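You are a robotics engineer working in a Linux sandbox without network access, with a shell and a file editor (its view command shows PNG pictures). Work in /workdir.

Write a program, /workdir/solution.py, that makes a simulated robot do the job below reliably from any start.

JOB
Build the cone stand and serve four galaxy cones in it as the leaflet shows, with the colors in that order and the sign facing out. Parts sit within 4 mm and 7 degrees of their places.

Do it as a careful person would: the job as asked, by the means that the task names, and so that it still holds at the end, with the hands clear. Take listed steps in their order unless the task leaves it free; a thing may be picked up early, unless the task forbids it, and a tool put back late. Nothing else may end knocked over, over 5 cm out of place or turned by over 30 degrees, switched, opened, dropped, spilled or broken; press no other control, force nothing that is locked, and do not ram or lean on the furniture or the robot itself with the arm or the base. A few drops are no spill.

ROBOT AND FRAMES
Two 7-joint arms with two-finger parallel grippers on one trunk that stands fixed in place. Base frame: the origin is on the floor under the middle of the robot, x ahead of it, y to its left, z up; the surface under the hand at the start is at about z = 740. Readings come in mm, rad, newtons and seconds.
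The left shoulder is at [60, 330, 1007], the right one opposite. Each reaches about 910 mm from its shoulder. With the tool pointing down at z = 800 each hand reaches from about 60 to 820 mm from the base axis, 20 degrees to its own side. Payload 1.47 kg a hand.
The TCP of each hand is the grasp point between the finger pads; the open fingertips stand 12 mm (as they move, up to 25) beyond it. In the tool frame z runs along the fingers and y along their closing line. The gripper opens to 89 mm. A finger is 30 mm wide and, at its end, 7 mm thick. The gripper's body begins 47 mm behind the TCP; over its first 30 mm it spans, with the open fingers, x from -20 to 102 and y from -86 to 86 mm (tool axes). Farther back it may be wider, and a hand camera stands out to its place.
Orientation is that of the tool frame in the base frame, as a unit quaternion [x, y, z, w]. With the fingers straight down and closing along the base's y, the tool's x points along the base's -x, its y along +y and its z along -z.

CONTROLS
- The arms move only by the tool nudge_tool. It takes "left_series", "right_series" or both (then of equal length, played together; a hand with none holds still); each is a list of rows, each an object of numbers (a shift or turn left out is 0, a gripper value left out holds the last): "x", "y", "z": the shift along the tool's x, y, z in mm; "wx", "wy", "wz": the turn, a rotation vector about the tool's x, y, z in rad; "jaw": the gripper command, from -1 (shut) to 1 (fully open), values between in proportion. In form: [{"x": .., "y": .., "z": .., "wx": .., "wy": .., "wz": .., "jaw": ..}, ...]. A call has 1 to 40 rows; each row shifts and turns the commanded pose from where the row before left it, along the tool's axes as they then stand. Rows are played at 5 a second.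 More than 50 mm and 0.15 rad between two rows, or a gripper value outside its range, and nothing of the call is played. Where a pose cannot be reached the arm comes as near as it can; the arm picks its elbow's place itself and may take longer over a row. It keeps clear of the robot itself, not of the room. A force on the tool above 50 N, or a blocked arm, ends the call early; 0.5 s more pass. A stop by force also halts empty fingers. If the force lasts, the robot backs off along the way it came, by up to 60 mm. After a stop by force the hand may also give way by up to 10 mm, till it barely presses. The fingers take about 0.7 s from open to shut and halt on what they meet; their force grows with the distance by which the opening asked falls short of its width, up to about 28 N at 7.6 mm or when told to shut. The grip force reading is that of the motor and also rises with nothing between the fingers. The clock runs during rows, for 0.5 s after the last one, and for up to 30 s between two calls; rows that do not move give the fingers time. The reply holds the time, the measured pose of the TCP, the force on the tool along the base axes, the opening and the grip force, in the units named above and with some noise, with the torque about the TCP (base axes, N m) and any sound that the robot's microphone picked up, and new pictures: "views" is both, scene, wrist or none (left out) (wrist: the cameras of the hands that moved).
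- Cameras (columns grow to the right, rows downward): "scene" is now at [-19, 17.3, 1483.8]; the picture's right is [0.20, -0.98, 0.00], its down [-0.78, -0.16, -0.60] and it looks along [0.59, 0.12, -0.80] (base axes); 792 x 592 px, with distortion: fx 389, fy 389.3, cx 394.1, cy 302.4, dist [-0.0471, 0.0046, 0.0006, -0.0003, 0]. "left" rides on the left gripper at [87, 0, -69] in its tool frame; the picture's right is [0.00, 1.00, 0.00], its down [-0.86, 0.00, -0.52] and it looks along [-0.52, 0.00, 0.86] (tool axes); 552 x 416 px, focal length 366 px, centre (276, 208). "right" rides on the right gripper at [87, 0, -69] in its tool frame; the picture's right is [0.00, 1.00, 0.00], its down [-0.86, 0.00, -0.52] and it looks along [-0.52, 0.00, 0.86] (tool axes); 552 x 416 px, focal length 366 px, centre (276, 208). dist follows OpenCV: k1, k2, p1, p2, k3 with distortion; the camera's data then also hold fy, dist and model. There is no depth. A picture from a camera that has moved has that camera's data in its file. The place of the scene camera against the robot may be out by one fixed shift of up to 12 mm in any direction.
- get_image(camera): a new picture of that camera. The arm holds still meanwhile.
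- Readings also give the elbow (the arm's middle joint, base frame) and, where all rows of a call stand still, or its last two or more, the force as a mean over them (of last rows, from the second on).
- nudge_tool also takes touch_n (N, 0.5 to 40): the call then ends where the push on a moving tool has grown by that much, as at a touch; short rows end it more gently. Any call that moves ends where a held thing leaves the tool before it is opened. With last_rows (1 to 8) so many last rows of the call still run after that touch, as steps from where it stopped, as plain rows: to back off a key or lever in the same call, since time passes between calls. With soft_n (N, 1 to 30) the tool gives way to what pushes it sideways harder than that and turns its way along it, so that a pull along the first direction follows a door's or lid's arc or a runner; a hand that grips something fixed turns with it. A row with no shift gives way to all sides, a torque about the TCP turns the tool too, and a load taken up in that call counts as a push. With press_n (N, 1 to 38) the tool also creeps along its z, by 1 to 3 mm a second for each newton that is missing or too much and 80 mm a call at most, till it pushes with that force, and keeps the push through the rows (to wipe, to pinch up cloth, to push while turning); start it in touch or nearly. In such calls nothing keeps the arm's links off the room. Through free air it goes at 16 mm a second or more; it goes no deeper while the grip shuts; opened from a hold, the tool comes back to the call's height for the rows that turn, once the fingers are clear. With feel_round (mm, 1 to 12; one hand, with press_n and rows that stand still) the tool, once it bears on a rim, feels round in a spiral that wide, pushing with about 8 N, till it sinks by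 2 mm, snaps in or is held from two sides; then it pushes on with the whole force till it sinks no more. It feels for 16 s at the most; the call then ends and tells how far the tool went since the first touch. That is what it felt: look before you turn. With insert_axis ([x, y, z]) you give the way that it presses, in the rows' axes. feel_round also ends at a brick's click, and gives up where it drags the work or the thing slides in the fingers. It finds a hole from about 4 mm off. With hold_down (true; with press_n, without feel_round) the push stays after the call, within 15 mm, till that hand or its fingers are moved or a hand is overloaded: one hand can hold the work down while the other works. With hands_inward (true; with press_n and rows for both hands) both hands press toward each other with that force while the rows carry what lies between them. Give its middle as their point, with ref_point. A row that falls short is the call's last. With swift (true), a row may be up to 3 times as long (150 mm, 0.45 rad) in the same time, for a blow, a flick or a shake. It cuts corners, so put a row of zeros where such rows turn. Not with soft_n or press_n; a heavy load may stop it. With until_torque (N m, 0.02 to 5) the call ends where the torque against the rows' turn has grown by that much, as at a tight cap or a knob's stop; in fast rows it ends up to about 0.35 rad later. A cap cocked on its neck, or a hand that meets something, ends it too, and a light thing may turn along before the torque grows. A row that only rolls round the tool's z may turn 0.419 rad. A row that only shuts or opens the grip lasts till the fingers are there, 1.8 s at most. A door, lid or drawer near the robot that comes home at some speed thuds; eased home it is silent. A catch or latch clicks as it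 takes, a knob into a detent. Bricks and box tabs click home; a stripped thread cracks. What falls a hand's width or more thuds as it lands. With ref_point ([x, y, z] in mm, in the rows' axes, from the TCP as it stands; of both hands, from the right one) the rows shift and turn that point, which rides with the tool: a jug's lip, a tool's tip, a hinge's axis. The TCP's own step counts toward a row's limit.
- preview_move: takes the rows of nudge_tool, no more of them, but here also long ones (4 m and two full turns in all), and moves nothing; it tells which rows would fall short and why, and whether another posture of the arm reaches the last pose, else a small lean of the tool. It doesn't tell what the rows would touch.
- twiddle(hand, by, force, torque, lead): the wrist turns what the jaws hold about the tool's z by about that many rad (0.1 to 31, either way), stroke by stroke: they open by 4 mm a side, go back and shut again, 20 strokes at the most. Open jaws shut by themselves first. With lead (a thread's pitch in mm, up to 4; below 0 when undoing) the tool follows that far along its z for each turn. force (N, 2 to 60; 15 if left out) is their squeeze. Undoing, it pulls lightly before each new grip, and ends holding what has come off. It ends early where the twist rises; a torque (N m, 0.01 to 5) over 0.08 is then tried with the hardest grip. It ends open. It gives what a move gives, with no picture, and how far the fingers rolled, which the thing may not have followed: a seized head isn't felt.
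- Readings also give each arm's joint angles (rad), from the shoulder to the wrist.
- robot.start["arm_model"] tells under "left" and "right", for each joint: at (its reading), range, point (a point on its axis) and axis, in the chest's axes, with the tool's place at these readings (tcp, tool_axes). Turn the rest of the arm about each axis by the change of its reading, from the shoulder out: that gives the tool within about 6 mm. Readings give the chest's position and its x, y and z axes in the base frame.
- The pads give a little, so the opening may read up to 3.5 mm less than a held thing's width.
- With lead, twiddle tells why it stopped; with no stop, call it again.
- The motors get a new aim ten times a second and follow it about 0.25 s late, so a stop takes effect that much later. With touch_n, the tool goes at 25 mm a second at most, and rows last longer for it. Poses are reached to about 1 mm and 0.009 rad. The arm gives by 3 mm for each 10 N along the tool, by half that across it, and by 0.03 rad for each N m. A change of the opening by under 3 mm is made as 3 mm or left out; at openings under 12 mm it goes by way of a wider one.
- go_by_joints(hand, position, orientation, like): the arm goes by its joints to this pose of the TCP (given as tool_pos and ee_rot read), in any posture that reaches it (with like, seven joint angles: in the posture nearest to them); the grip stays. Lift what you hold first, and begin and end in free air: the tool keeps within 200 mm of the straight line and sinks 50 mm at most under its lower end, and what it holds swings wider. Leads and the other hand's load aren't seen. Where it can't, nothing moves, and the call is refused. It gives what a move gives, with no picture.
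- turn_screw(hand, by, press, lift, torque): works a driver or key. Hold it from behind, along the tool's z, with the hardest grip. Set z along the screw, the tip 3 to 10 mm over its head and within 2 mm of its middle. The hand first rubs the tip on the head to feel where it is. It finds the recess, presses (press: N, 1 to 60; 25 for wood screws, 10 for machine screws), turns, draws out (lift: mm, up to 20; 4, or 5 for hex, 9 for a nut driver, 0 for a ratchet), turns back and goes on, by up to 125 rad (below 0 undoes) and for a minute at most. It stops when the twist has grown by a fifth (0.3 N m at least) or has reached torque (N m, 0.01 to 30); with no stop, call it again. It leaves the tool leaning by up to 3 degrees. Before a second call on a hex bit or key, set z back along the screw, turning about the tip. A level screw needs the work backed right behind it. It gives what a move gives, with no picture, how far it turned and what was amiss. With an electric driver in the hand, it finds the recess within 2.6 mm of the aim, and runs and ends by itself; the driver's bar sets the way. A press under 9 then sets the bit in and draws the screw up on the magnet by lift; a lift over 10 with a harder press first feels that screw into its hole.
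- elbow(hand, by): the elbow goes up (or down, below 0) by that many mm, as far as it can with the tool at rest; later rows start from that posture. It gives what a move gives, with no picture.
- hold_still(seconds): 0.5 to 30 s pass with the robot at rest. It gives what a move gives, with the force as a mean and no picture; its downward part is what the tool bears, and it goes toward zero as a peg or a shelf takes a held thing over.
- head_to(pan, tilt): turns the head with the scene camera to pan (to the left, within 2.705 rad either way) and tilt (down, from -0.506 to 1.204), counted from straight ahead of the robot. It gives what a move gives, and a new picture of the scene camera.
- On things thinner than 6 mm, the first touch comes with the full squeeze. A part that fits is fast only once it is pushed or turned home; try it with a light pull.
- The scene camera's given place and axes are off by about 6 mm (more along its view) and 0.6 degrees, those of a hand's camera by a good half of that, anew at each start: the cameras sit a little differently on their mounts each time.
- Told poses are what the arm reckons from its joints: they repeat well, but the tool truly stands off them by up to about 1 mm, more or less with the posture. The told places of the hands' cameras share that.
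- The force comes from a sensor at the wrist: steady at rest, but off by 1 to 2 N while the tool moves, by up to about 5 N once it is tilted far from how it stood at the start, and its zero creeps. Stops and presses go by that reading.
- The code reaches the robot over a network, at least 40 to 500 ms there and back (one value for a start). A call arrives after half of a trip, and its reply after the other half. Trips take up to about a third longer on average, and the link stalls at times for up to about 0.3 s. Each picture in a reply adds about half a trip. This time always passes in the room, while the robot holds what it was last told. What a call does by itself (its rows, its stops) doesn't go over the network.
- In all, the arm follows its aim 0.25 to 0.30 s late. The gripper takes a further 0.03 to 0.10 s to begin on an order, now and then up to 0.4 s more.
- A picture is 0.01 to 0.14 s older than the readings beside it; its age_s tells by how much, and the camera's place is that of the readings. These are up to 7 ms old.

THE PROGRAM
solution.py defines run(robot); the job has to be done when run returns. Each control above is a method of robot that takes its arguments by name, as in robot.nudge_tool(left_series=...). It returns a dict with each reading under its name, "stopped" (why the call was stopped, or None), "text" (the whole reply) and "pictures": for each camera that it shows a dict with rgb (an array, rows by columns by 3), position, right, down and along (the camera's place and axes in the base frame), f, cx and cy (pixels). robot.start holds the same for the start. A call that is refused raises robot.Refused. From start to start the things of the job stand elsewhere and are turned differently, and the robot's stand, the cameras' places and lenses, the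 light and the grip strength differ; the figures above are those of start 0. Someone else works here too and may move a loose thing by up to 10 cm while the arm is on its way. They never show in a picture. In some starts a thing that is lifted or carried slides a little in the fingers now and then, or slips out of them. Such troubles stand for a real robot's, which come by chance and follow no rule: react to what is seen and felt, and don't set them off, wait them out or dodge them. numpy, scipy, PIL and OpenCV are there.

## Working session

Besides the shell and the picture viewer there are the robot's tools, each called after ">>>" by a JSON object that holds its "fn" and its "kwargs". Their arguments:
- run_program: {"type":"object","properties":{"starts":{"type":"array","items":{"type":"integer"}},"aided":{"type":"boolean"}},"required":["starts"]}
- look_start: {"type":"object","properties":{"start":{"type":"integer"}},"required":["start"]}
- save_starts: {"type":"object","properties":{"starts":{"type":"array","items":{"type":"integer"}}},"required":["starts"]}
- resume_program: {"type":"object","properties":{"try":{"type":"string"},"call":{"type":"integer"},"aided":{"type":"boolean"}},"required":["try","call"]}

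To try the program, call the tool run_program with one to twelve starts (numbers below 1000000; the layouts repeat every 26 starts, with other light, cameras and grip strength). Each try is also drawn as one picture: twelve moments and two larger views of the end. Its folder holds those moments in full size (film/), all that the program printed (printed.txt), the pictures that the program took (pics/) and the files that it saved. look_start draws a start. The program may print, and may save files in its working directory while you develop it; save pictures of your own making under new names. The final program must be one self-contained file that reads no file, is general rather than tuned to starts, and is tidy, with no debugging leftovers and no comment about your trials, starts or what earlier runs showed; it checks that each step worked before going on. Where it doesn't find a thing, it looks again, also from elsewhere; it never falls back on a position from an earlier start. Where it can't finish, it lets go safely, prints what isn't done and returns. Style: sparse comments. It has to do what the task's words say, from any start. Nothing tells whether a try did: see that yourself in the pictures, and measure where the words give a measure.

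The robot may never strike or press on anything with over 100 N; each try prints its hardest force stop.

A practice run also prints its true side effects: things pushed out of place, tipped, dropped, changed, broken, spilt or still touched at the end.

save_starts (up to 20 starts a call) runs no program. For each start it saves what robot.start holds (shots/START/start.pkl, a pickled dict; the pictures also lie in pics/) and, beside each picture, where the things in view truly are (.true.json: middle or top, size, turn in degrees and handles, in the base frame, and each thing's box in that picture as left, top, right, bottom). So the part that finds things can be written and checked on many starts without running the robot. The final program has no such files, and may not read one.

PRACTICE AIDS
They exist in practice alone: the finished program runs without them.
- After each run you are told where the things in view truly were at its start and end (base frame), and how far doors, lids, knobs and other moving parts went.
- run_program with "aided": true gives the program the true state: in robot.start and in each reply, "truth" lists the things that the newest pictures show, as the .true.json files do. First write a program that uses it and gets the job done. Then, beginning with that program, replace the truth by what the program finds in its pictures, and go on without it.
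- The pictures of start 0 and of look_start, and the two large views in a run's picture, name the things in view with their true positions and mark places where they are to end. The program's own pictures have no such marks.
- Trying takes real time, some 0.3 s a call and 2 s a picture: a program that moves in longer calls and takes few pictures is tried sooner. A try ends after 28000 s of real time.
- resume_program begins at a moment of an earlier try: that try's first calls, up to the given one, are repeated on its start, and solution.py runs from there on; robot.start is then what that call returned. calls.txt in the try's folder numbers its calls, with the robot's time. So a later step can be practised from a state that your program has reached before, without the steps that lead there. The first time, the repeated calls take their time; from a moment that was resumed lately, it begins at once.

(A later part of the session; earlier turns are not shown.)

```bash
cd /workdir/dev; cat src/a_geometry.py src/b_models.py src/c_vision.py
```

```text
"""Builds the cone stand and serves four galaxy cones in it. Lengths are in mm."""
import collections
import contextlib
import itertools

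import cv2
import numpy as np
from scipy.optimize import least_squares, linear_sum_assignment
from scipy.spatial.transform import Rotation

TABLE = 740.0
UP = np.array([0.0, 0.0, 1.0])
HANDS = ("left", "right")


class Trouble(Exception):
    """Something didn't go as planned; the step is to be looked at and tried again."""


class NoWay(Trouble):
    """The hand has no clear way to a pose, and hasn't moved."""


class Stuck(Exception):
    """The job can't be finished."""


# ---------------------------------------------------------------- geometry

def unit(v):
    v = np.asarray(v, float)
    return v / np.maximum(np.linalg.norm(v, axis=-1, keepdims=True), 1e-12)


def pose(R=np.eye(3), p=(0, 0, 0)):
    R, p = np.asarray(R, float), np.asarray(p, float)
    T = np.zeros(np.broadcast_shapes(R.shape[:-2], p.shape[:-1]) + (4, 4))
    T[..., :3, :3], T[..., :3, 3], T[..., 3, 3] = R, p, 1
    return T


def shift(x=0, y=0, z=0):
    return pose(p=np.stack(np.broadcast_arrays(x, y, z), -1))


def turn(axis, degrees):
    v = np.radians(np.asarray(degrees, float))[..., None] * np.eye(3)["xyz".index(axis)]
    return pose(Rotation.from_rotvec(v.reshape(-1, 3)).as_matrix().reshape(v.shape + (3,)))


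def twist(d):
    return pose(Rotation.from_rotvec(d[3:6]).as_matrix(), d[:3])


def untwist(T):
    return np.r_[T[:3, 3], Rotation.from_matrix(T[:3, :3]).as_rotvec()]


def inverse(T):
    R = np.swapaxes(T[..., :3, :3], -1, -2)
    return pose(R, -(R @ T[..., :3, 3:])[..., 0])


def carry(T, points):
    return np.asarray(points) @ np.swapaxes(T[..., :3, :3], -1, -2) + T[..., None, :3, 3]


def moved(T, by):
    return pose(p=by) @ T


def frame(z, x, p=(0, 0, 0)):
    z, x = unit(z), np.asarray(x, float)
    x = unit(x - z * (x @ z) + 1e-6 * np.cross(z, [0.3, 0.5, 0.8]))
    return pose(np.c_[x, np.cross(z, x), z], p)


def heading(v):
    return np.degrees(np.arctan2(v[..., 1], v[..., 0]))


def angle(u, v):
    return np.degrees(np.arccos(np.clip((unit(u) * unit(v)).sum(-1), -1, 1)))


def distance(A, B):
    return np.linalg.norm(A[..., :3, 3] - B[..., :3, 3], axis=-1)


def grid(*axes):
    return np.stack(np.meshgrid(*axes, indexing="ij"), -1).reshape(-1, len(axes)).astype(float)


def ring(radius, z=0.0, count=24, x=0.0, y=0.0):
    a = np.arange(count) * 2 * np.pi / count
    return np.c_[x + radius * np.cos(a), y + radius * np.sin(a), np.full(count, z)]


def spaced(low, high, step):
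    return np.linspace(low, high, max(2, int(np.ceil((high - low) / step)) + 1))


def scattered(points, count):
    """Some of the points, as far from each other as may be."""
    chosen, gaps = [], np.linalg.norm(points - points.mean(0), axis=1)
    for _ in range(count):
        chosen.append(points[gaps.argmax()])
        gaps = np.minimum(gaps if len(chosen) > 1 else np.inf, np.linalg.norm(points - chosen[-1], axis=1))
    return np.array(chosen)


class Box:
    def __init__(self, x, y, z, corner=0.0):
        self.low, self.high = np.array([x, y, z], float).T
        self.corners = np.unique(np.vstack([
            ring(corner, h, 16, a, b) for a in (x[0] + corner, x[1] - corner)
            for b in (y[0] + corner, y[1] - corner) for h in z]), axis=0)

    def gap(self, points):
        d = np.maximum(self.low - points, points - self.high)
        return np.linalg.norm(np.maximum(d, 0), axis=-1) + np.minimum(d.max(-1), 0)

    def skin(self, step):
        points = grid(*[spaced(a, b, step) for a, b in zip(self.low, self.high)])
        return points[self.gap(points) > -1e-6]


class Lathe:
    """A convex body of revolution about z, given as (height, radius) pairs."""

    def __init__(self, *profile):
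        self.h, self.r = np.array(sorted(profile), float).T
        self.low = np.array([-self.r.max(), -self.r.max(), self.h[0]])
        self.high = np.array([self.r.max(), self.r.max(), self.h[-1]])
        self.corners = np.vstack([ring(r, h, 48) for h, r in profile])

    def gap(self, points):
        r, h = np.hypot(points[..., 0], points[..., 1]), points[..., 2]
        slope = np.diff(self.r) / np.diff(self.h)
        side = ((r[..., None] - self.r[:-1] - slope * (h[..., None] - self.h[:-1])) / np.hypot(1, slope)).max(-1)
        return np.maximum(side, np.maximum(self.h[0] - h, h - self.h[-1]))

    def skin(self, step):
        rings = [(np.interp(h, self.h, self.r), h) for h in spaced(self.h[0], self.h[-1], step)]
        return np.vstack([ring(r, h, max(6, int(6.3 * r / step))) for r, h in rings])
# ---------------------------------------------------------------- what the things look like

class Model:
    """solids: convex pieces, of which the first few are shown as an outline; rims: (loop, normal, cue) of inner
    edges; probes: for a flat thing, points on it and points beside it."""

    def __init__(self, cue, solids, rims=(), shown=None, probes=None):
        self.cue, self.solids, self.rims, self.shown = cue, solids, rims, solids[:shown]
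        self.skin = np.vstack([s.skin(5.0) for s in solids])
        self.radius = np.linalg.norm(self.skin, axis=1).max()
        self.shell = scattered(self.skin, 160)
        self.bounds = grid(*zip(self.skin.min(0), self.skin.max(0)))
        if probes is None:
            self.hull = scattered(np.vstack([s.corners for s in self.shown]), 32)
            probes = scattered(np.vstack([s.skin(3.0) for s in self.shown]), 40) * [0.6, 0.6, 0.8], None
        self.core, self.beside = probes


def loop(x, y, z):
    return np.array([[x[0], y[0], z], [x[1], y[0], z], [x[1], y[1], z], [x[0], y[1], z]], float)


def plate(x, y, z, holes=()):
    """Probes of a plate with wide holes at these x."""
    def patch(margin):
        return grid(spaced(x[0] - margin, x[1] + margin, 24), spaced(y[0] - margin, y[1] + margin, 24), [z])

    inside, outside = patch(-4), patch(9)
    outside = outside[Box(x, y, (z - 1, z + 1)).gap(outside) > 0]
    for hole in holes:
        inside = inside[np.hypot(inside[:, 0] - hole, inside[:, 1]) > 22.5]
        outside = np.vstack([outside, ring(9, z, 4, hole)])
    return inside, outside


PILLAR_X, CONE_X, ROW_Y, SLOT_Y = (-148, 148), (-102, -34, 34, 102), 14, -42
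RACK_X, WAFER_X, BLOCK_X = (-111, -37, 37, 111), (-35, 1, 37, 73), (-135.5, -83.5)
COLOURS = {"blue": (-0.41, -0.86), "pink": (0.44, -0.58), "black": (-0.15, -0.46), "purple": (0.22, -0.90)}
FIXTURES = ("leaflet", "base", "cone board", "topping board")
FLAT = (*FIXTURES, "rail", "sign")
TWO_ENDED = ("pillar", "wafer", "rail")
SOLID = ("ball", "cone", "pillar")
LEAFLET_DOTS = (96.3, 120.5, 144.7, 168.8)
LEAN = np.radians(28.0)
PAGE = frame([-np.cos(LEAN), 0, np.sin(LEAN)], [0, -1, 0], [0, 0, 2])

MODELS = {
    "base": Model("wood", [Box((-170, 170), (-58, 58), (-9, 9), 10)],
                  [(ring(5.5, 9, 24, x, ROW_Y), UP, "dark") for x in PILLAR_X + CONE_X]
                  + [(loop((-45.75, 45.75), (SLOT_Y - 3.5, SLOT_Y + 3.5), 9), UP, "dark")],
                  probes=plate((-170, 170), (-58, 58), 9)),
    "rail": Model("wood", [Box((-165, 165), (-27, 27), (-4, 4), 10)],
                  [(ring(5.6, 4, 24, x), UP, "any") for x in PILLAR_X]
                  + [(ring(20.5, 4, 48, x), UP, "any") for x in CONE_X],
                  probes=plate((-165, 165), (-27, 27), 4, CONE_X)),
    "sign": Model("sign", [Box((-45, 45), (-3, 3), (-26, 26))], [(loop((-45, 45), (-3, 3), 26), UP, "paper")]),
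    "pillar": Model("wood", [Lathe((-33, 11), (-21, 11), (-16, 9)), Lathe((-16, 9), (16, 9)),
                             Lathe((16, 9), (21, 11), (33, 11)),
                             Lathe((-42, 3.8), (-40, 5), (-33, 5)), Lathe((33, 5), (40, 5), (42, 3.8))],
                    [(ring(5, 40 * end, 24), UP * end, "light") for end in (1, -1)], shown=3),
    "cone": Model("cone", [Lathe((-57.5, 2), (52, 25.2), (57.5, 25.5))],
                  [(ring(25.5, 57.5, 48), UP, "light"), (ring(22.6, 57.5, 48), UP, "dark")]),
    "ball": Model("ball", [Lathe((-22.5, 16), (-13.5, 25.8), (-11, 26.5), (-3, 25.3), (3, 24.3), (10, 21.7), (16, 17.5),
                                 (20, 12.5), (22.5, 7.5))], [(ring(7.2, 22.5, 32), UP, "dark")]),
    "wafer": Model("any", [Lathe((-37.5, 5.5), (37.5, 5.5))], [(ring(5.5, 37.5, 24), UP, "cap")]),
    "cone board": Model("any", [Box((-155, 155), (22, 78), (62, 68), 8), Box((-165, 165), (-90, 91), (0, 6), 8),
                                Box((-155, 155), (22, 78), (6, 12)),
                                *[Box((x - 4, x + 4), (24, 76), (6, 62)) for x in (-150, 150)],
                                *[Box((x - 5, x + 5), (-86, -17), (6, 20)) for x in (-68, 68)],
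                                *[Box((x - 5, x + 5), y, (20, 26)) for x in (-68, 68) for y in ((-86, -80), (-23, -17))]],
                        [(ring(16, 68, 40, x, 50), UP, "any") for x in RACK_X], shown=1),
    "topping board": Model("metal", [Box((-160, 119.5), (4, 76), (6, 9), 10), Box((-166, 166), (-82, 83), (0, 6), 8),
                                     Box((-156, -63), (-64, -32), (6, 18)), Box((-51, 89), (-64, -32), (6, 30)),
                                     Box((134, 158), (-68, 38), (6, 18))],
                           [(ring(5.6, 18, 24, x, -48), UP, "dark") for x in BLOCK_X], shown=1,
                           probes=plate((-160, 119.5), (4, 76), 9)),
    "leaflet": Model("paper", [Box((0, 202), (-212, 212), (0, 3))]
                     + [Box((h * np.tan(LEAN), 202), (-212, 212), (h, h + 19)) for h in range(0, 250, 19)],
                     [(carry(PAGE, loop((-212, 212), (0, 297), 0)), PAGE[:3, 2], "paper")], shown=0,
                     probes=(carry(PAGE, grid(spaced(-207, 207, 23), [5, 12, 85], [0])),
                             np.vstack([grid([-12, -5], spaced(-200, 200, 40), [0]),
                                        carry(PAGE, grid([-226, -218, 218, 226], [5, 20, 35, 50], [0]))]))),
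}


class Thing:
    def __init__(self, kind, T, colour=None):
        self.kind, self.T, self.colour, self.model = kind, T, colour, MODELS[kind]
        self.failed_grips = []

    def __str__(self):
        return f"{self.colour} {self.kind}" if self.colour else self.kind

    @property
    def p(self):
        return self.T[:3, 3]

    @property
    def axis(self):
        return self.T[:3, 2]

    def at(self, T):
        return Thing(self.kind, T, self.colour)

    def doubts(self, poses):
        """A cost for tool poses like those in which taking this thing went wrong."""
        return sum(5 * np.exp(-(np.linalg.norm((poses - T) * [50, 50, 50, 1], axis=(-2, -1)) / 25) ** 2)
                   for T in self.failed_grips)

    def gap(self, points):
        local = (points - self.p) @ self.T[:3, :3]
        return np.min([s.gap(local) for s in self.model.solids], 0)


def clearance(points, things, limit=20.0):
    """Distance of each point from the table and the things, up to a limit."""
    flat = points.reshape(-1, 3)
    gaps = np.minimum(flat[:, 2] - TABLE, limit)
    low, high = flat.min(0), flat.max(0)
    for thing in things:
        extent = carry(thing.T, thing.model.bounds)
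        a, b = extent.min(0) - limit, extent.max(0) + limit
        if (a < high).all() and (b > low).all():
            near = np.flatnonzero(flat[:, 2] < b[2])
            near = near[((flat[near] > a) & (flat[near] < b)).all(1)]
            if len(near):
                gaps[near] = np.minimum(gaps[near], thing.gap(flat[near]))
    return gaps.reshape(points.shape[:-1])


# ---------------------------------------------------------------- the gripper

OPEN = 88.9
CAMERA = frame([-0.517, 0, 0.856], [0, 1, 0], [87, 0, -70])
HAND_BODY = [Box((-22, 22), (-54, 54), (-75, -47)), Box((-30, 30), (-54, 54), (-110, -75)),
             Box((-38, 38), (-54, 54), (-175, -110)), Box((-57, -30), (-22, 22), (-130, -76)),
             Box((72, 112), (-15, 15), (-112, -62)), Box((38, 75), (-7, 7), (-135, -95))]


def fingertip(gap):
    """How far the fingertips stand beyond the TCP at this opening."""
    return np.sqrt(55.0 ** 2 - (gap / 2 - 9) ** 2) - 30.0


def finger_boxes(gap):
    tip, g = fingertip(gap), gap / 2
    boxes = [((-15.5, 15.5), (g, g + 7), (tip - 18, tip)), ((-15.5, 15.5), (g, g + 10), (tip - 37, tip - 18)),
             ((-15.5, 15.5), (g, g + 18), (tip - 46, tip - 37)), ((-12, 12), (g + 2, g + 26), (tip - 54, tip - 46)),
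             ((-12, 12), (g + 2, g + 35), (tip - 64, tip - 54)), ((-7, 7), (g + 10, g + 43), (-90, tip - 64))]
    return [Box(x, sorted(side * np.array(y)), z) for x, y, z in boxes for side in (1, -1)]


def outer_skin(boxes, step):
    points = np.vstack([box.skin(step) for box in boxes])
    points = points[np.min([box.gap(points) for box in boxes], 0) > -1e-6]
    return points[np.unique((points / (0.45 * step)).round(), axis=0, return_index=True)[1]]


BODY_SKIN = outer_skin(HAND_BODY, 19.0)
FINGER_SKIN = np.vstack([outer_skin(finger_boxes(0)[0:4:2], 9.5), outer_skin(finger_boxes(0)[4::2], 16.0)])
FINGER_SKIN[:, 2] -= fingertip(0)
SKIN_MARGIN = np.r_[np.tile(np.where(FINGER_SKIN[:, 2] < -38, 2.0, 0.0), 2), np.full(len(BODY_SKIN), 5.0)]


def hand_skin(gap):
    """Points on the gripper in the tool frame, for one opening or many."""
    gap = np.asarray(gap, float)[..., None]
    finger = FINGER_SKIN + np.stack([0 * gap, gap / 2, fingertip(gap)], -1)
    body = np.broadcast_to(BODY_SKIN, gap.shape[:-1] + BODY_SKIN.shape)
    return np.concatenate([finger, finger * [1, -1, 1], body], -2)


HAND_CORNERS = np.unique([(hand_skin(gap) @ ring(1, rise, 16).T).argmax(0) for gap in (10, 55, OPEN)
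                          for rise in (0, 0.3, 0.7, 1.5, 5)])


def hand_room(T, gap, things, limit=15.0):
    return (clearance(carry(T, hand_skin(gap)), things, limit + 5) - SKIN_MARGIN).min(-1)
# ---------------------------------------------------------------- pictures

class View:
    """A picture with its camera. mount is the camera's true place in the frame of its told place."""

    def __init__(self, picture, mount, side=None, gap=None):
        self.told = frame(picture["along"], picture["right"], picture["position"])
        self.tool, self.side, self.gap = self.told @ inverse(CAMERA), side, gap
        self.f = np.array([picture["f"], picture.get("fy", picture["f"])])
        self.centre = np.array([picture["cx"], picture["cy"]]) - 0.5
        rgb = np.ascontiguousarray(picture["rgb"], np.uint8)
        if picture.get("dist") is not None:
            K = np.array([[self.f[0], 0, self.centre[0]], [0, self.f[1], self.centre[1]], [0, 0, 1]])
            rgb = cv2.undistort(rgb, K, np.array(picture["dist"], float))
        self.rgb = cv2.GaussianBlur(rgb.astype(np.float32), (0, 0), 0.6)
        self.size = np.array(rgb.shape[1::-1])
        log = np.log(cv2.GaussianBlur(self.rgb, (0, 0), 0.8) + 4)
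        tints = np.dstack([log[..., 0] - log[..., 1], log[..., 1] - log[..., 2], log[..., 1]])
        self.tints = tints - self.table_tint(tints)
        self.maps = {}
        self.remount(mount)

    @staticmethod
    def table_tint(tints):
        samples, usual = tints[::4, ::4].reshape(-1, 3), np.array([0.23, 0.44, 4.97])
        mode = usual
        for _ in range(8):
            w = np.exp(-0.5 * (((samples - mode) / [0.05, 0.07, 0.3]) ** 2).sum(1))
            mode = (w @ samples + 100 * usual) / (w.sum() + 100)
        return mode.astype(np.float32)

    def remount(self, mount):
        """Sets the camera's place, and the mask of where the fingers don't cover the picture."""
        self.T = self.told @ mount
        mask = np.zeros(self.size[::-1], np.uint8)
        if self.gap is not None:
            for box in finger_boxes(self.gap)[:8]:
                corners = self.project(carry(self.tool, box.corners))
                cv2.fillConvexPoly(mask, cv2.convexHull(corners.astype(np.int32)), 1)
            rough = np.allclose(mount, np.eye(4))
            mask = cv2.dilate(mask, cv2.getStructuringElement(cv2.MORPH_ELLIPSE, (41, 41) if rough else (11, 11)))
        mask[:3], mask[-3:], mask[:, :3], mask[:, -3:] = 1, 1, 1, 1
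        self.free = (1 - mask).astype(np.float32)

    def without(self, things):
        """The mask of what is in view, less the things."""
        mask = np.zeros(self.size[::-1], np.uint8)
        for thing in things:
            for solid in thing.model.shown or thing.model.solids:
                corners = np.clip(self.project(carry(thing.T, solid.corners)), -2e4, 2e4)
                cv2.fillConvexPoly(mask, cv2.convexHull(corners.astype(np.int32)), 1)
        return self.free * (1 - cv2.dilate(mask, np.ones((5, 5), np.uint8)))

    def project(self, points):
        local = (points - self.T[:3, 3]) @ self.T[:3, :3]
        return local[..., :2] / np.maximum(local[..., 2:], 5.0) * self.f + self.centre

    def project_poses(self, T, points):
        """The points of a thing at each of many poses, as complex pixel places."""
        local = (inverse(self.T) @ T)[:, :3].reshape(-1, 4) @ np.c_[points, np.ones(len(points))].T
        x, y, z = local.astype(np.float32).reshape(len(T), 3, -1).transpose(1, 0, 2)
        scale, f, centre = 1 / np.maximum(z, 5), self.f.tolist(), self.centre.tolist()
        return x * scale * f[0] + centre[0] + 1j * (y * scale * f[1] + centre[1])

    def ray(self, uv):
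        d = (np.asarray(uv, float) - self.centre) / self.f
        return unit(np.concatenate([d, np.ones(d.shape[:-1] + (1,))], -1) @ self.T[:3, :3].T)

    def on_level(self, uv, z):
        d, eye = self.ray(uv), self.T[:3, 3]
        return eye + d * ((z - eye[2]) / np.minimum(d[..., 2:], -1e-3))

    def pick(self, image, uv):
        u, v = np.moveaxis(np.clip(np.rint(uv), 0, self.size - 1).astype(int), -1, 0)
        return image[v, u]

    def cue(self, name):
        """A map that is above 0 on the named material, and about 1 where that is plain."""
        if name not in self.maps:
            a, b, light = np.moveaxis(self.tints, -1, 0)
            red = a - 0.35 * b
            terms = {
                "cone": lambda: [(b + 0.5 * a - 0.34) / 0.12, (0.15 - red - 0.1 * np.minimum(light, 0)) / 0.06],
                "wood": lambda: [(red - 0.07 * np.maximum(light, -0.8) - 0.085) / 0.05, (b + 0.32) / 0.1,
                                 (0.38 - b) / 0.08, (0.36 - red) / 0.06],
                "ball": lambda: [np.maximum(np.minimum(-b - 0.26, -light - 0.35), np.minimum(-b - 0.3, red - 0.12))
                                 / 0.12],
                "metal": lambda: [(-b - 0.13) / 0.08, (0.06 - red) / 0.05, (light + 0.75) / 0.2],
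                "paper": lambda: [(-b - 0.08) / 0.08, (0.04 - red) / 0.05, (light + 0.25) / 0.2],
                "sign": lambda: [np.maximum(self.cue("paper"), self.cue("ball"))],
                "cap": lambda: [(red - 0.12) / 0.06, (b + 0.25) / 0.1],
                "dark": lambda: [-light / 0.4],
                "light": lambda: [light / 0.4],
            }[name]()
            self.maps[name] = np.min(terms, 0).astype(np.float32)
        return self.maps[name]

    def hidden(self, points, things):
        """Which points lie behind one of the things."""
        rays = unit(self.T[:3, 3] - points)
        steps = np.r_[2:30:3.0, 30:90:5.0, 90:300:14.0]
        steps = steps[steps < np.linalg.norm(self.T[:3, 3] - points, axis=1).min() - 20]
        if not len(steps):
            return np.zeros(len(points), bool)
        return (clearance(points[:, None] + rays[:, None] * steps[:, None], things, 2.0) < 0).any(1)

    def edges(self, uv, normals, cue, reach):
        """Offset along each normal to the likeliest edge, and that edge's strength."""
        s = np.arange(-reach - 4, reach + 4.1, 0.5)
        at = (uv[:, None] + normals[:, None] * s[:, None]).astype(np.float32)
        rgb = cv2.remap(self.rgb, at, None, cv2.INTER_LINEAR, borderMode=cv2.BORDER_REPLICATE)
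        free = cv2.remap(self.free, at, None, cv2.INTER_NEAREST)
        slope = np.linalg.norm(rgb[:, 2:] - rgb[:, :-2], axis=2)
        k = np.arange(7, len(s) - 7)
        peak = (slope[:, k - 1] >= slope[:, k - 2]) & (slope[:, k - 1] > slope[:, k])
        strength = np.tanh(slope[:, k - 1] / (0.12 * rgb[:, k].mean(2) + 4))
        if cue != "any":
            c = cv2.remap(self.cue(cue), at, None, cv2.INTER_LINEAR, borderMode=cv2.BORDER_REPLICATE)
            if cue in ("dark", "light"):
                strength = np.sqrt(strength) * np.clip((c[:, k - 4] - c[:, k + 4]) / 0.7, 0, 1)
            else:
                c = np.clip(c, -1.5, 1.5)
                inner, outer = (c[:, k - 3] + c[:, k - 6]) / 2, (c[:, k + 3] + c[:, k + 6]) / 2
                strength = np.maximum(np.sqrt(strength) * np.clip((inner - outer) / 1.4, 0, 1),
                                      0.6 * strength * (inner > 0) * (outer > -0.5))
        strength = strength * peak * free[:, k]
        best = (strength * np.exp(-0.5 * (s[k] / (0.8 * reach)) ** 2)).argmax(1)
        rows = np.arange(len(uv))
        before, here, after = (slope[rows, k[best] - 1 + i] for i in (-1, 0, 1))
        fine = 0.25 * (before - after) / np.minimum(before - 2 * here + after, -1e-6)
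        return s[k[best]] + np.clip(fine, -0.25, 0.25), strength[rows, best]


def trace(points, view, step=3.0):
    """Evenly spaced points along the convex outline of some points, with outward normals in the picture."""
    uv = view.project(points)
    order = cv2.convexHull(uv.astype(np.float32), returnPoints=False)[:, 0]
    order = np.r_[order, order[0]]
    sides = np.diff(uv[order], axis=0)
    ends = np.r_[0, np.cumsum(np.linalg.norm(sides, axis=1))]
    normals = unit(sides[:, ::-1] * [1, -1])
    at = np.arange(step / 2, ends[-1], max(step, ends[-1] / 400))
    i = np.clip(np.searchsorted(ends, at) - 1, 0, len(sides) - 1)
    depth = np.maximum((points[order] - view.T[:3, 3]) @ view.T[:3, 2], 5.0)
    t = (at - ends[i]) / np.maximum(ends[i + 1] - ends[i], 1e-9)
    t = (t * depth[i] / (t * depth[i] + (1 - t) * depth[i + 1]))[:, None]
    return points[order[i]] * (1 - t) + points[order[i + 1]] * t, normals[i], uv[order]


def outline(thing, view, others=()):
    """The thing's edges that this view should show, as (points, normals, cue) groups."""
    model, groups = thing.model, []
    if not view.pick(view.free, view.project(carry(thing.T, model.core))).any():
        return []
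    pieces = [trace(carry(thing.T, s.corners), view) for s in model.shown]
    for i, (points, normals, _) in enumerate(pieces):
        uv, keep = view.project(points) + normals, np.ones(len(points), bool)
        for j, (_, _, hull) in enumerate(pieces):
            if i != j:
                outward = np.diff(hull, axis=0)[:, ::-1] * [1, -1]
                keep &= ((uv[:, None] - hull[:-1]) * outward).sum(2).max(1) > 0
        groups.append((points[keep], normals[keep], model.cue))
    for rim, normal, cue in model.rims:
        rim = carry(thing.T, rim)
        if angle(thing.T[:3, :3] @ normal, view.T[:3, 3] - rim.mean(0)) < 78:
            groups.append((*trace(rim, view, 2.0 if cue == "dark" else 3.0)[:2], cue))
    visible = []
    for points, normals, cue in groups:
        keep = view.pick(view.free, view.project(points)) > 0
        if keep.any():
            keep[keep] = ~view.hidden(points[keep], others)
        if keep.any():
            visible.append((points[keep], normals[keep], cue))
    return visible


def match(group, view, others, reach):
    """Edge points of some things, their normals, the offsets to the edges seen, and the strengths of those."""
    found = [(points, normals, *view.edges(view.project(points), normals, cue, reach)) for thing in group
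             for points, normals, cue in outline(thing, view, [t for t in (*others, *group) if t is not thing])]
    return [np.concatenate(column) for column in zip(*found)]


NUDGES = np.array([twist(d) for d in np.eye(6) * 1e-4])


def fit(thing, views, spread, others=(), reaches=(10, 6, 4, 3, 2), riders=()):
    """Moves the thing, and the riders with it, onto the edges seen. spread: how far it may move along and about its
    own axes (mm, degrees). Returns the fitted thing, the share of the edge points in view that were found, and how
    many are in view."""
    T, prior = thing.T, 1 / np.r_[spread[:3], np.radians(spread[3:]), 0.4] ** 2
    for reach in reaches:
        group, rows = [part.at(T @ inverse(thing.T) @ part.T) for part in (thing, *riders)], []
        for view in views:
            found = match(group, view, others, reach)
            if found:
                points, normals, offset, strength = found
                nudged = view.project(carry(T @ NUDGES @ inverse(T), points)) - view.project(points)
                rows.append(np.c_[(nudged * normals).sum(2).T * 1e4, np.ones(len(points)), offset, strength,
                                  np.full(len(points), min(0.3, 40 / len(points)))])
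        if not rows:
            return thing, 0.0, 0
        rows = np.vstack(rows)
        J, (offset, strength, weight) = rows[:, :7], rows[:, 7:].T
        drift, step = np.r_[untwist(inverse(thing.T) @ T), 0], np.zeros(7)
        for scale in np.linspace(reach, max(0.6, reach / 5), 5):
            w = weight * strength / (1 + ((offset - J @ step) / scale) ** 2) ** 2 / max(0.7, reach / 3) ** 2
            step = np.linalg.solve(J.T @ (J * w[:, None]) + np.diag(prior), J.T @ (w * offset) - prior * drift)
        T = T @ twist(step)
    return thing.at(T), np.mean((np.abs(offset - J @ step) < 1.3) & (strength > 0.25)), len(rows)


def calibrate(base, views):
    """The camera's mount and the base's pose that explain the base's edges in all of one hand's views."""
    sights = []
    for view in views:
        seen, share, count = fit(base, [view], (8, 8, 8, 1.5, 1.5, 2), reaches=(14, 10, 6, 4, 3, 2))
        if share > 0.6 and count > 300:
            points, normals, offset, strength = match([seen], view, (), 2)
            good = strength > 0.25
            target = ((view.project(points) * normals).sum(1) + offset)[good]
            sights.append((view, carry(inverse(seen.T), points[good]), normals[good], target))
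    if len(sights) < 3:
        raise Stuck("a hand camera could not be checked against the base")
    spread = np.r_[5, 5, 0.5, 1e-3, 1e-3, 0.05, 3, 3, 6, [0.01] * 3, 0.5, ([0.4] * 3 + [6e-4] * 3) * len(sights)]

    def errors(x):
        d, out = x * spread, [x]
        for i, (view, local, normals, target) in enumerate(sights):
            camera = view.told @ twist(d[13 + 6 * i:19 + 6 * i]) @ twist(d[6:12])
            points = carry(inverse(camera) @ base.T @ twist(d[:6]), local)
            miss = ((points[:, :2] / points[:, 2:] * view.f + view.centre) * normals).sum(1) + d[12] - target
            out.append(miss / np.sqrt(1 + np.abs(miss) / 0.5) / 0.6)
        return np.concatenate(out)

    d = least_squares(errors, np.zeros(len(spread))).x * spread
    return twist(d[6:12]), base.T @ twist(d[:6])
```

```bash
cd /workdir/dev; cat src/d_search.py src/e_arm.py
```

```text
# ---------------------------------------------------------------- searching pictures

def resting(kind):
    """The ways in which a thing can rest, as poses over the origin."""
    def spun(T, step, span=360):
        return turn("z", np.arange(0, span, step)) @ T

    level = shift(z=TABLE)
    return level @ np.concatenate({
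        "base": lambda: [spun(shift(z=9), 5, 180)],
        "rail": lambda: [spun(shift(z=22), 4, 180)],
        "topping board": lambda: [spun(shift(20, -40), 5, 180)],
        "leaflet": lambda: [turn("z", np.arange(-30, 31, 3)) @ shift(-6)],
        "cone": lambda: [spun(shift(z=14) @ turn("y", 78.3), 15)],
        "pillar": lambda: [shift(z=np.array([42, 51])), spun(shift(z=12) @ turn("y", 90), 15, 180)],
        "ball": lambda: [shift(z=np.array([23, 31]))],
        "wafer": lambda: [spun(shift(z=7) @ turn("y", 90), 10, 180)],
        "sign": lambda: [spun(shift(z=5) @ turn("x", -90), 10, 180)],
    }[kind]())


def surround(model, T, view):
    """Pixel places just outside the outline at each pose, with their weights."""
    if model.beside is not None:
        return view.project_poses(T, model.beside), 1 / len(model.beside)
    hull, ways = view.project_poses(T, model.hull), np.exp(2j * np.pi * np.arange(12) / 12).astype(np.complex64)
    outermost = np.stack([(hull * way.conj()).real.argmax(1) for way in ways], 1)
    corners = np.take_along_axis(hull, outermost, 1) + ways * (5 * view.f[0] / distance(T, view.T) + 1)[:, None]
    sides = np.roll(corners, -1, 1) - corners
    lengths = np.tile(np.abs(sides), 3)
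    return np.concatenate([corners + sides * t for t in (0.15, 0.5, 0.85)], 1), lengths / lengths.sum(1)[:, None]


def likeness(model, T, views, masks):
    """For each pose, how far the views show the thing's material inside its outline and none just outside."""
    sums = np.zeros((2, len(T), 2))
    for view, mask in zip(views, masks):
        votes = np.dstack([mask * np.clip(2 * view.cue(model.cue), -1, 1), mask])
        shown = np.flatnonzero(np.abs(view.project(T[:, :3, 3]) - view.centre).max(1) < 300 + model.radius)
        for part in np.split(shown, range(2000, len(shown), 2000)) if len(shown) else ():
            inside = view.project_poses(T[part], model.core), 1 / len(model.core)
            for i, (at, weight) in enumerate([inside, surround(model, T[part], view)]):
                seen = cv2.remap(votes, at.real.astype(np.float32), at.imag.astype(np.float32), cv2.INTER_NEAREST)
                sums[i, part] += np.stack([(seen[..., k] * weight).sum(1) for k in (0, 1)], 1)
    return [0.6, -0.4] @ (sums[..., 0] / (sums[..., 1] + 0.2))


def search(kind, views, ignored, count, area=((200, 1000), (-560, 720))):
    """The likeliest poses of a kind of thing on the table, best first."""
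    ways, model = resting(kind), MODELS[kind]
    masks = [view.without(ignored) for view in views]
    step = 5 if model.radius < 70 else 10
    spots = grid(np.arange(*area[0], step), np.arange(*area[1], step), [0])
    poses = []
    for level in np.unique(ways[:, 2, 3].round()):
        uvs = [view.project(spots + [0, 0, level]) for view in views]
        seen = [view.pick(mask, uv) for view, mask, uv in zip(views, masks, uvs)]
        votes = sum(w * (view.pick(view.cue(model.cue), uv) > 0) for view, w, uv in zip(views, seen, uvs))
        seeds = spots[votes > 0.3 * sum(seen)]
        poses.append((pose(p=seeds)[:, None] @ ways[ways[:, 2, 3].round() == level]).reshape(-1, 4, 4))
    poses = np.concatenate(poses)
    scores = likeness(model, poses, views, masks)
    found = []
    while len(found) < count and len(poses) and scores.max() > 0.2:
        found.append(Thing(kind, poses[scores.argmax()]))
        ends = np.array([[model.radius, 0, 0], [0, 0, model.radius]])[int(kind not in FLAT)]
        apart = np.linalg.norm((poses - found[-1].T)[:, :3] @ np.array([[*ends, 1], [*-ends, 1]]).T, axis=1).max(1)
        poses, scores = poses[apart > 0.45 * model.radius], scores[apart > 0.45 * model.radius]
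    return found


def spread_of(thing, slack):
    """How far a fit may move a resting thing along and about its own axes."""
    if thing.kind in FIXTURES:
        return np.r_[slack, slack, 0.01, 0.01, 0.01, slack / 3]
    upward = np.abs(thing.T[2, :3]) > 0.7
    lean = {"ball": 14, "cone": 5, "wafer": 4, "sign": 3}.get(thing.kind, 1.5)
    turns = np.where(upward, slack / 2 if thing.kind in FLAT else 2 * slack, lean)
    return np.r_[np.where(upward, min(slack, 5), slack), turns[:2], turns[2] if thing.kind in FLAT else 1e-3]


def tints_on(thing, points, views, others, cue=None):
    """What the views show at those of some points of a thing that aren't hidden: tints, or a cue's values."""
    points, seen = carry(thing.T, points), []
    for view in views:
        uv = view.project(points)
        shown = view.pick(view.free, uv) > 0
        if shown.any():
            shown[shown] = ~view.hidden(points[shown], others)
        seen.append(view.pick(view.cue(cue) if cue else view.tints, uv)[shown])
    return np.concatenate(seen)


def rate(guess, views, others, slack=6.0, riders=(), reaches=(10, 6, 4, 3, 2)):
    """Fits a guess. Returns the thing and a score from 0 to 1 for its edges and colour, or None if too little shows."""
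    thing, share, count = fit(guess, views, spread_of(guess, slack), others, reaches, riders)
    if count < 40:
        return guess, None
    if thing.model.cue != "any":
        inside = tints_on(thing, thing.model.core, views, others, thing.model.cue) > 0
        share *= min(1, (inside.sum() + 1) / (0.7 * len(inside) + 1))
    return thing, share


def score_of(rated):
    return rated[1] or 0.0


def name_colours(tints):
    """Gives each tint the name of a ball's colour, none twice. Also returns how far off they are in all."""
    misses = np.linalg.norm(np.array(tints)[:, None, :2] - list(COLOURS.values()), axis=2)
    rows, columns = linear_sum_assignment(misses)
    return [list(COLOURS)[column] for column in columns], misses[rows, columns].sum()


# ---------------------------------------------------------------- the arms

class Linkage:
    """One arm's kinematics."""

    STRETCH, WRIST_BACK, WRIST_SIDE = 647.5, 247.0, 76.0

    def __init__(self, start, side):
        model, chest = start["arm_model"][side], pose(np.transpose(start["chest axes"]), start["chest position"])
        self.zero, self.low, self.high = np.array(model["at"]), *(np.array(model["range"]).T + [[0.06], [-0.06]])
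        self.low[3], self.low[5], self.high[5], self.high[6] = 0.5, -0.9, 2.3, 2.6
        self.points, self.axes = carry(chest, model["point"]), unit(model["axis"]) @ chest[:3, :3].T
        self.tool = chest @ pose(Rotation.from_matrix(np.transpose(model["tool_axes"])).as_matrix(), model["tcp"])
        self.cross = np.array([np.cross(np.eye(3), axis) for axis in self.axes])
        self.shoulder = np.r_[self.points[0, :2], self.points[1, 2]]

    def forward(self, q):
        """The tool's poses, and a point on and the direction of each joint's axis."""
        d = (np.atleast_2d(q) - self.zero)[:, :, None, None]
        turns = np.eye(3) + np.sin(d) * self.cross + (1 - np.cos(d)) * (self.cross @ self.cross)
        R, t, points, axes = np.tile(np.eye(3), (len(d), 1, 1)), 0, [], []
        for j in range(7):
            points.append(R @ self.points[j] + t)
            axes.append(R @ self.axes[j])
            R = R @ turns[:, j]
            t = points[-1] - R @ self.points[j]
        return pose(R, t) @ self.tool, np.stack(points, 1), np.stack(axes, 1)

    def spare(self, T):
        """How much farther the arm could stretch at these poses."""
        z = T[..., :3, 2]
        d = T[..., :3, 3] - self.WRIST_BACK * z - self.shoulder
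        along = (d * z).sum(-1)
        return self.STRETCH - np.hypot(along, np.linalg.norm(d - along[..., None] * z, axis=-1) - self.WRIST_SIDE)

    def solve(self, T, seed=None):
        """Joint angles for the poses with the elbow up, and whether they reach them."""
        T = T.reshape(-1, 4, 4)
        if seed is None:
            q = np.tile([0, 0.3, 0, 1.4, 0, 1.2, 0], (len(T), 1))
            q[:, 0] = np.radians(heading(T[:, :3, 3] - self.WRIST_BACK * T[:, :3, 2] - self.shoulder))
            q[:, 0] *= np.sign(self.axes[0, 2])
        else:
            q = np.array(np.broadcast_to(seed, (len(T), 7)))
        for i in range(24):
            now, points, axes = self.forward(q)
            if i == 0:
                x = T[:, :3, 0]
                q[:, 6] += np.arctan2((np.cross(now[:, :3, 0], x) * axes[:, 6]).sum(1), (now[:, :3, 0] * x).sum(1))
                continue
            spin = Rotation.from_matrix(T[:, :3, :3] @ np.swapaxes(now[:, :3, :3], 1, 2)).as_rotvec()
            miss = np.c_[T[:, :3, 3] - now[:, :3, 3], 250 * spin]
            size = np.linalg.norm(miss, axis=1)
            Jt = np.concatenate([np.cross(axes, now[:, None, :3, 3] - points), 250 * axes], 2)
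            J = np.swapaxes(Jt, 1, 2)
            ease = -q * [0, 0, 0.3, 0, 0.05, 0, 0] * (i < 15)
            wanted = miss * np.minimum(1, 120 / (size[:, None] + 1e-9)) - (J @ ease[..., None])[..., 0]
            damping = np.eye(6) * (20 + 15 * size[:, None, None])
            q = q + ease + (Jt @ np.linalg.solve(J @ Jt + damping, wanted[..., None]))[..., 0]
            q[:, :6] = np.clip(q[:, :6], self.low[:6], self.high[:6])
        q[:, 6] = (q[:, 6] + np.pi) % (2 * np.pi) - np.pi
        return q, (size < 1.0) & (np.abs(q[:, 6]) < self.high[6])

    def balls(self, q):
        """Centres and radii of balls that fill the arm from the gripper to the elbow."""
        T, points, axes = self.forward(q)
        tool, z, hinge = T[:, :3, 3], T[:, :3, 2], axes[:, 5]
        neck = tool - self.WRIST_BACK * z
        wrist = points[:, 5] - hinge * ((points[:, 5] - neck) * hinge).sum(1)[:, None]
        elbow = points[:, 3] - axes[:, 3] * ((points[:, 3] - points[:, 2]) * axes[:, 3]).sum(1)[:, None]
        forearm = axes[:, 4] * np.sign((axes[:, 4] * (elbow - wrist)).sum(1))[:, None]
        balls = ([(tool - back * z, 41) for back in (175, 215, 255)] + [((neck + wrist) / 2, 43)]
                 + [(wrist + side * hinge, 43) for side in (-28, 28)] + [(wrist + 50 * forearm + 22 * hinge, 48)]
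                 + [(wrist + along * forearm, 52) for along in range(100, 301, 50)] + [(elbow, 70)])
        return np.stack([centre for centre, _ in balls], 1), np.array([radius for _, radius in balls])

    def room(self, q, things):
        centres, radii = self.balls(q)
        return (clearance(centres, things, 90.0) - radii).min(1)


def between(A, B, step=10.0, degrees=5.0):
    """Poses along the straight way from A to B, without A."""
    d = Rotation.from_matrix(A[:3, :3].T @ B[:3, :3]).as_rotvec()
    count = int(max(1, np.ceil(distance(A, B) / step), np.ceil(np.degrees(np.linalg.norm(d)) / degrees)))
    t = np.arange(1, count + 1)[:, None] / count
    return pose(A[:3, :3] @ Rotation.from_rotvec(d * t).as_matrix(), A[:3, 3] + (B - A)[:3, 3] * t)


class Arm(Linkage):
    def __init__(self, robot, side, readings):
        super().__init__(robot.start, side)
        self.robot, self.side, self.readings = robot, side, readings
        self.mount, self.asked, self.load = np.eye(4), OPEN, None

    def read(self, name):
        return np.array(self.readings[f"{self.side}_{name}"], float)

    @property
    def T(self):
        return pose(Rotation.from_quat(self.read("ee_rot")).as_matrix(), self.read("tool_pos"))

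    @property
    def q(self):
        return self.read("joint angles")

    @property
    def gap(self):
        return float(self.read("finger_gap"))

    def call(self, control, **arguments):
        """Runs a control and returns why it was stopped, if it was."""
        try:
            reply = getattr(self.robot, control)(**arguments)
        except self.robot.Refused as refusal:
            raise Trouble(f"{control} was refused: {refusal}")
        self.readings.update(reply)
        if self.load and self.gap < self.asked + 0.8:
            lost, self.load = self.load, None
            raise Trouble(f"the {lost} is no longer in the {self.side} hand")
        return reply["stopped"]

    def play(self, rows, **options):
        for i in range(0, len(rows), 40):
            stopped = self.call("nudge_tool", **{f"{self.side}_series": rows[i:i + 40]}, **options)
            if stopped:
                return stopped

    def follow(self, poses, **options):
        steps = [untwist(inverse(a) @ b) for a, b in zip([self.T, *poses], poses)]
        return self.play([dict(zip(("x", "y", "z", "wx", "wy", "wz"), step.tolist())) for step in steps], **options)

    def slide(self, T, step=10.0, **options):
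        return self.follow(between(self.T, T, step, min(step / 2, 7)), **options)

    def reach(self, T, step=10.0, rough=False, **options):
        """A straight move that ends within a fraction of a millimetre, unless it may be rough."""
        for _ in range(1 if rough else 3):
            if distance(self.T, T) < 0.35 and np.linalg.norm(untwist(inverse(self.T) @ T)[3:]) < 0.005:
                break
            stopped = self.slide(T, step, **options)
            if stopped:
                raise Trouble(f"the {self.side} hand was stopped: {stopped}")
        if distance(self.T, T) > (8 if rough else 2.5):
            raise Trouble(f"the {self.side} hand fell short by {distance(self.T, T):.0f} mm")

    @property
    def carried(self):
        """The load at its place in the room."""
        return self.load.at(self.T @ self.load.T)

    def open_to(self, gap):
        self.asked = gap
        self.play([{"jaw": float(np.clip(2 * gap / OPEN - 1, -1, 1))}, {}, {}])

    def look(self):
        self.call("hold_still", seconds=0.5)
        return View(self.robot.get_image(camera=self.side)["pictures"][self.side], self.mount, self.side, self.gap)

    def path_room(self, q, things, gap, load):
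        """The room round the hand, the arm and the load at each of these postures."""
        T = self.forward(q)[0]
        room = np.minimum(hand_room(T, gap, things), self.room(q, things) + 10)
        if load is not None:
            room = np.minimum(room, clearance(carry(T @ load.T, load.model.shell), things).min(1))
        return room

    def raised(self, q, level, pull, gap, load):
        """The posture with the tool turned as in q, but with hand and load above a level and nearer to the shoulder."""
        T = self.forward(q)[0][0]
        points = hand_skin(gap) if load is None else np.vstack([hand_skin(gap), carry(load.T, load.model.shell)])
        rise, inward = max(0, level - carry(T, points)[:, 2].min()), unit((self.shoulder - T[:3, 3]) * [1, 1, 0])
        for extra in range(0, 200, 10):
            high = moved(T, UP * rise + inward * (pull + extra))
            if self.spare(high) > min(self.spare(T), 15) - 1:
                break
        return self.solve(high, q)[0][0]

    def route(self, start, goal, things, gap, load):
        """Postures along a clear way from one posture to another, or None."""
        for level, pull in [(855, 0), (900, 0), (900, 70), (970, 0), (970, 90), (1040, 0), (1040, 120), (0, 0)]:
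            corners = [start, *[self.raised(q, level, pull, gap, load) for q in (start, goal)], goal]
            path = np.vstack([start] + [np.linspace(a, b, 2 + int(np.abs(b - a) @ [30, 30, 24, 24, 12, 12, 6]))[1:]
                                        for a, b in zip(corners, corners[1:])])
            room, T = self.path_room(path, things, gap, load), self.forward(path)[0]
            needed = np.minimum(room[0] + distance(T, T[0]) / 10, room[-1] + distance(T, T[-1]) / 10) - 2
            if (room >= np.minimum(needed, 14)).all():
                return path
        return None

    def travel(self, choices, things):
        """Takes the hand to the first of some poses to which there is a clear way."""
        for T in np.reshape(choices, (-1, 4, 4)):
            goal, reached = self.solve(T)
            path = self.route(self.q, goal[0], things, self.gap, self.load) if reached[0] else None
            if path is not None:
                break
        else:
            raise NoWay(f"there is no clear way for the {self.side} hand")
        poses = self.forward(path)[0]
        poses, rows = [*(poses @ inverse(poses[0]) @ self.T)[1:-1], T], [self.T]
        for here, after in zip(poses, [*poses[1:], None]):
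            if after is None or len(between(rows[-1], after, 36, 7.5)) > 1:
                rows.extend(between(rows[-1], here, 36, 7.5))
        stopped = self.follow(rows[1:])
        if stopped:
            raise Trouble(f"the {self.side} hand was stopped: {stopped}")
        sag = self.balls(goal)[0][0, -1, 2] - self.balls(self.q)[0][0, -1, 2]
        if sag > 25:
            self.call("elbow", hand=self.side, by=float(sag))
        if distance(self.T, T) > 3:
            self.reach(T)

    def swing(self, T):
        """Goes by the joints to a pose high above the table, in the usual posture."""
        self.call("go_by_joints", hand=self.side, position=T[:3, 3].tolist(), like=self.solve(T)[0][0].tolist(),
                  orientation=Rotation.from_matrix(T[:3, :3]).as_quat().tolist())
```

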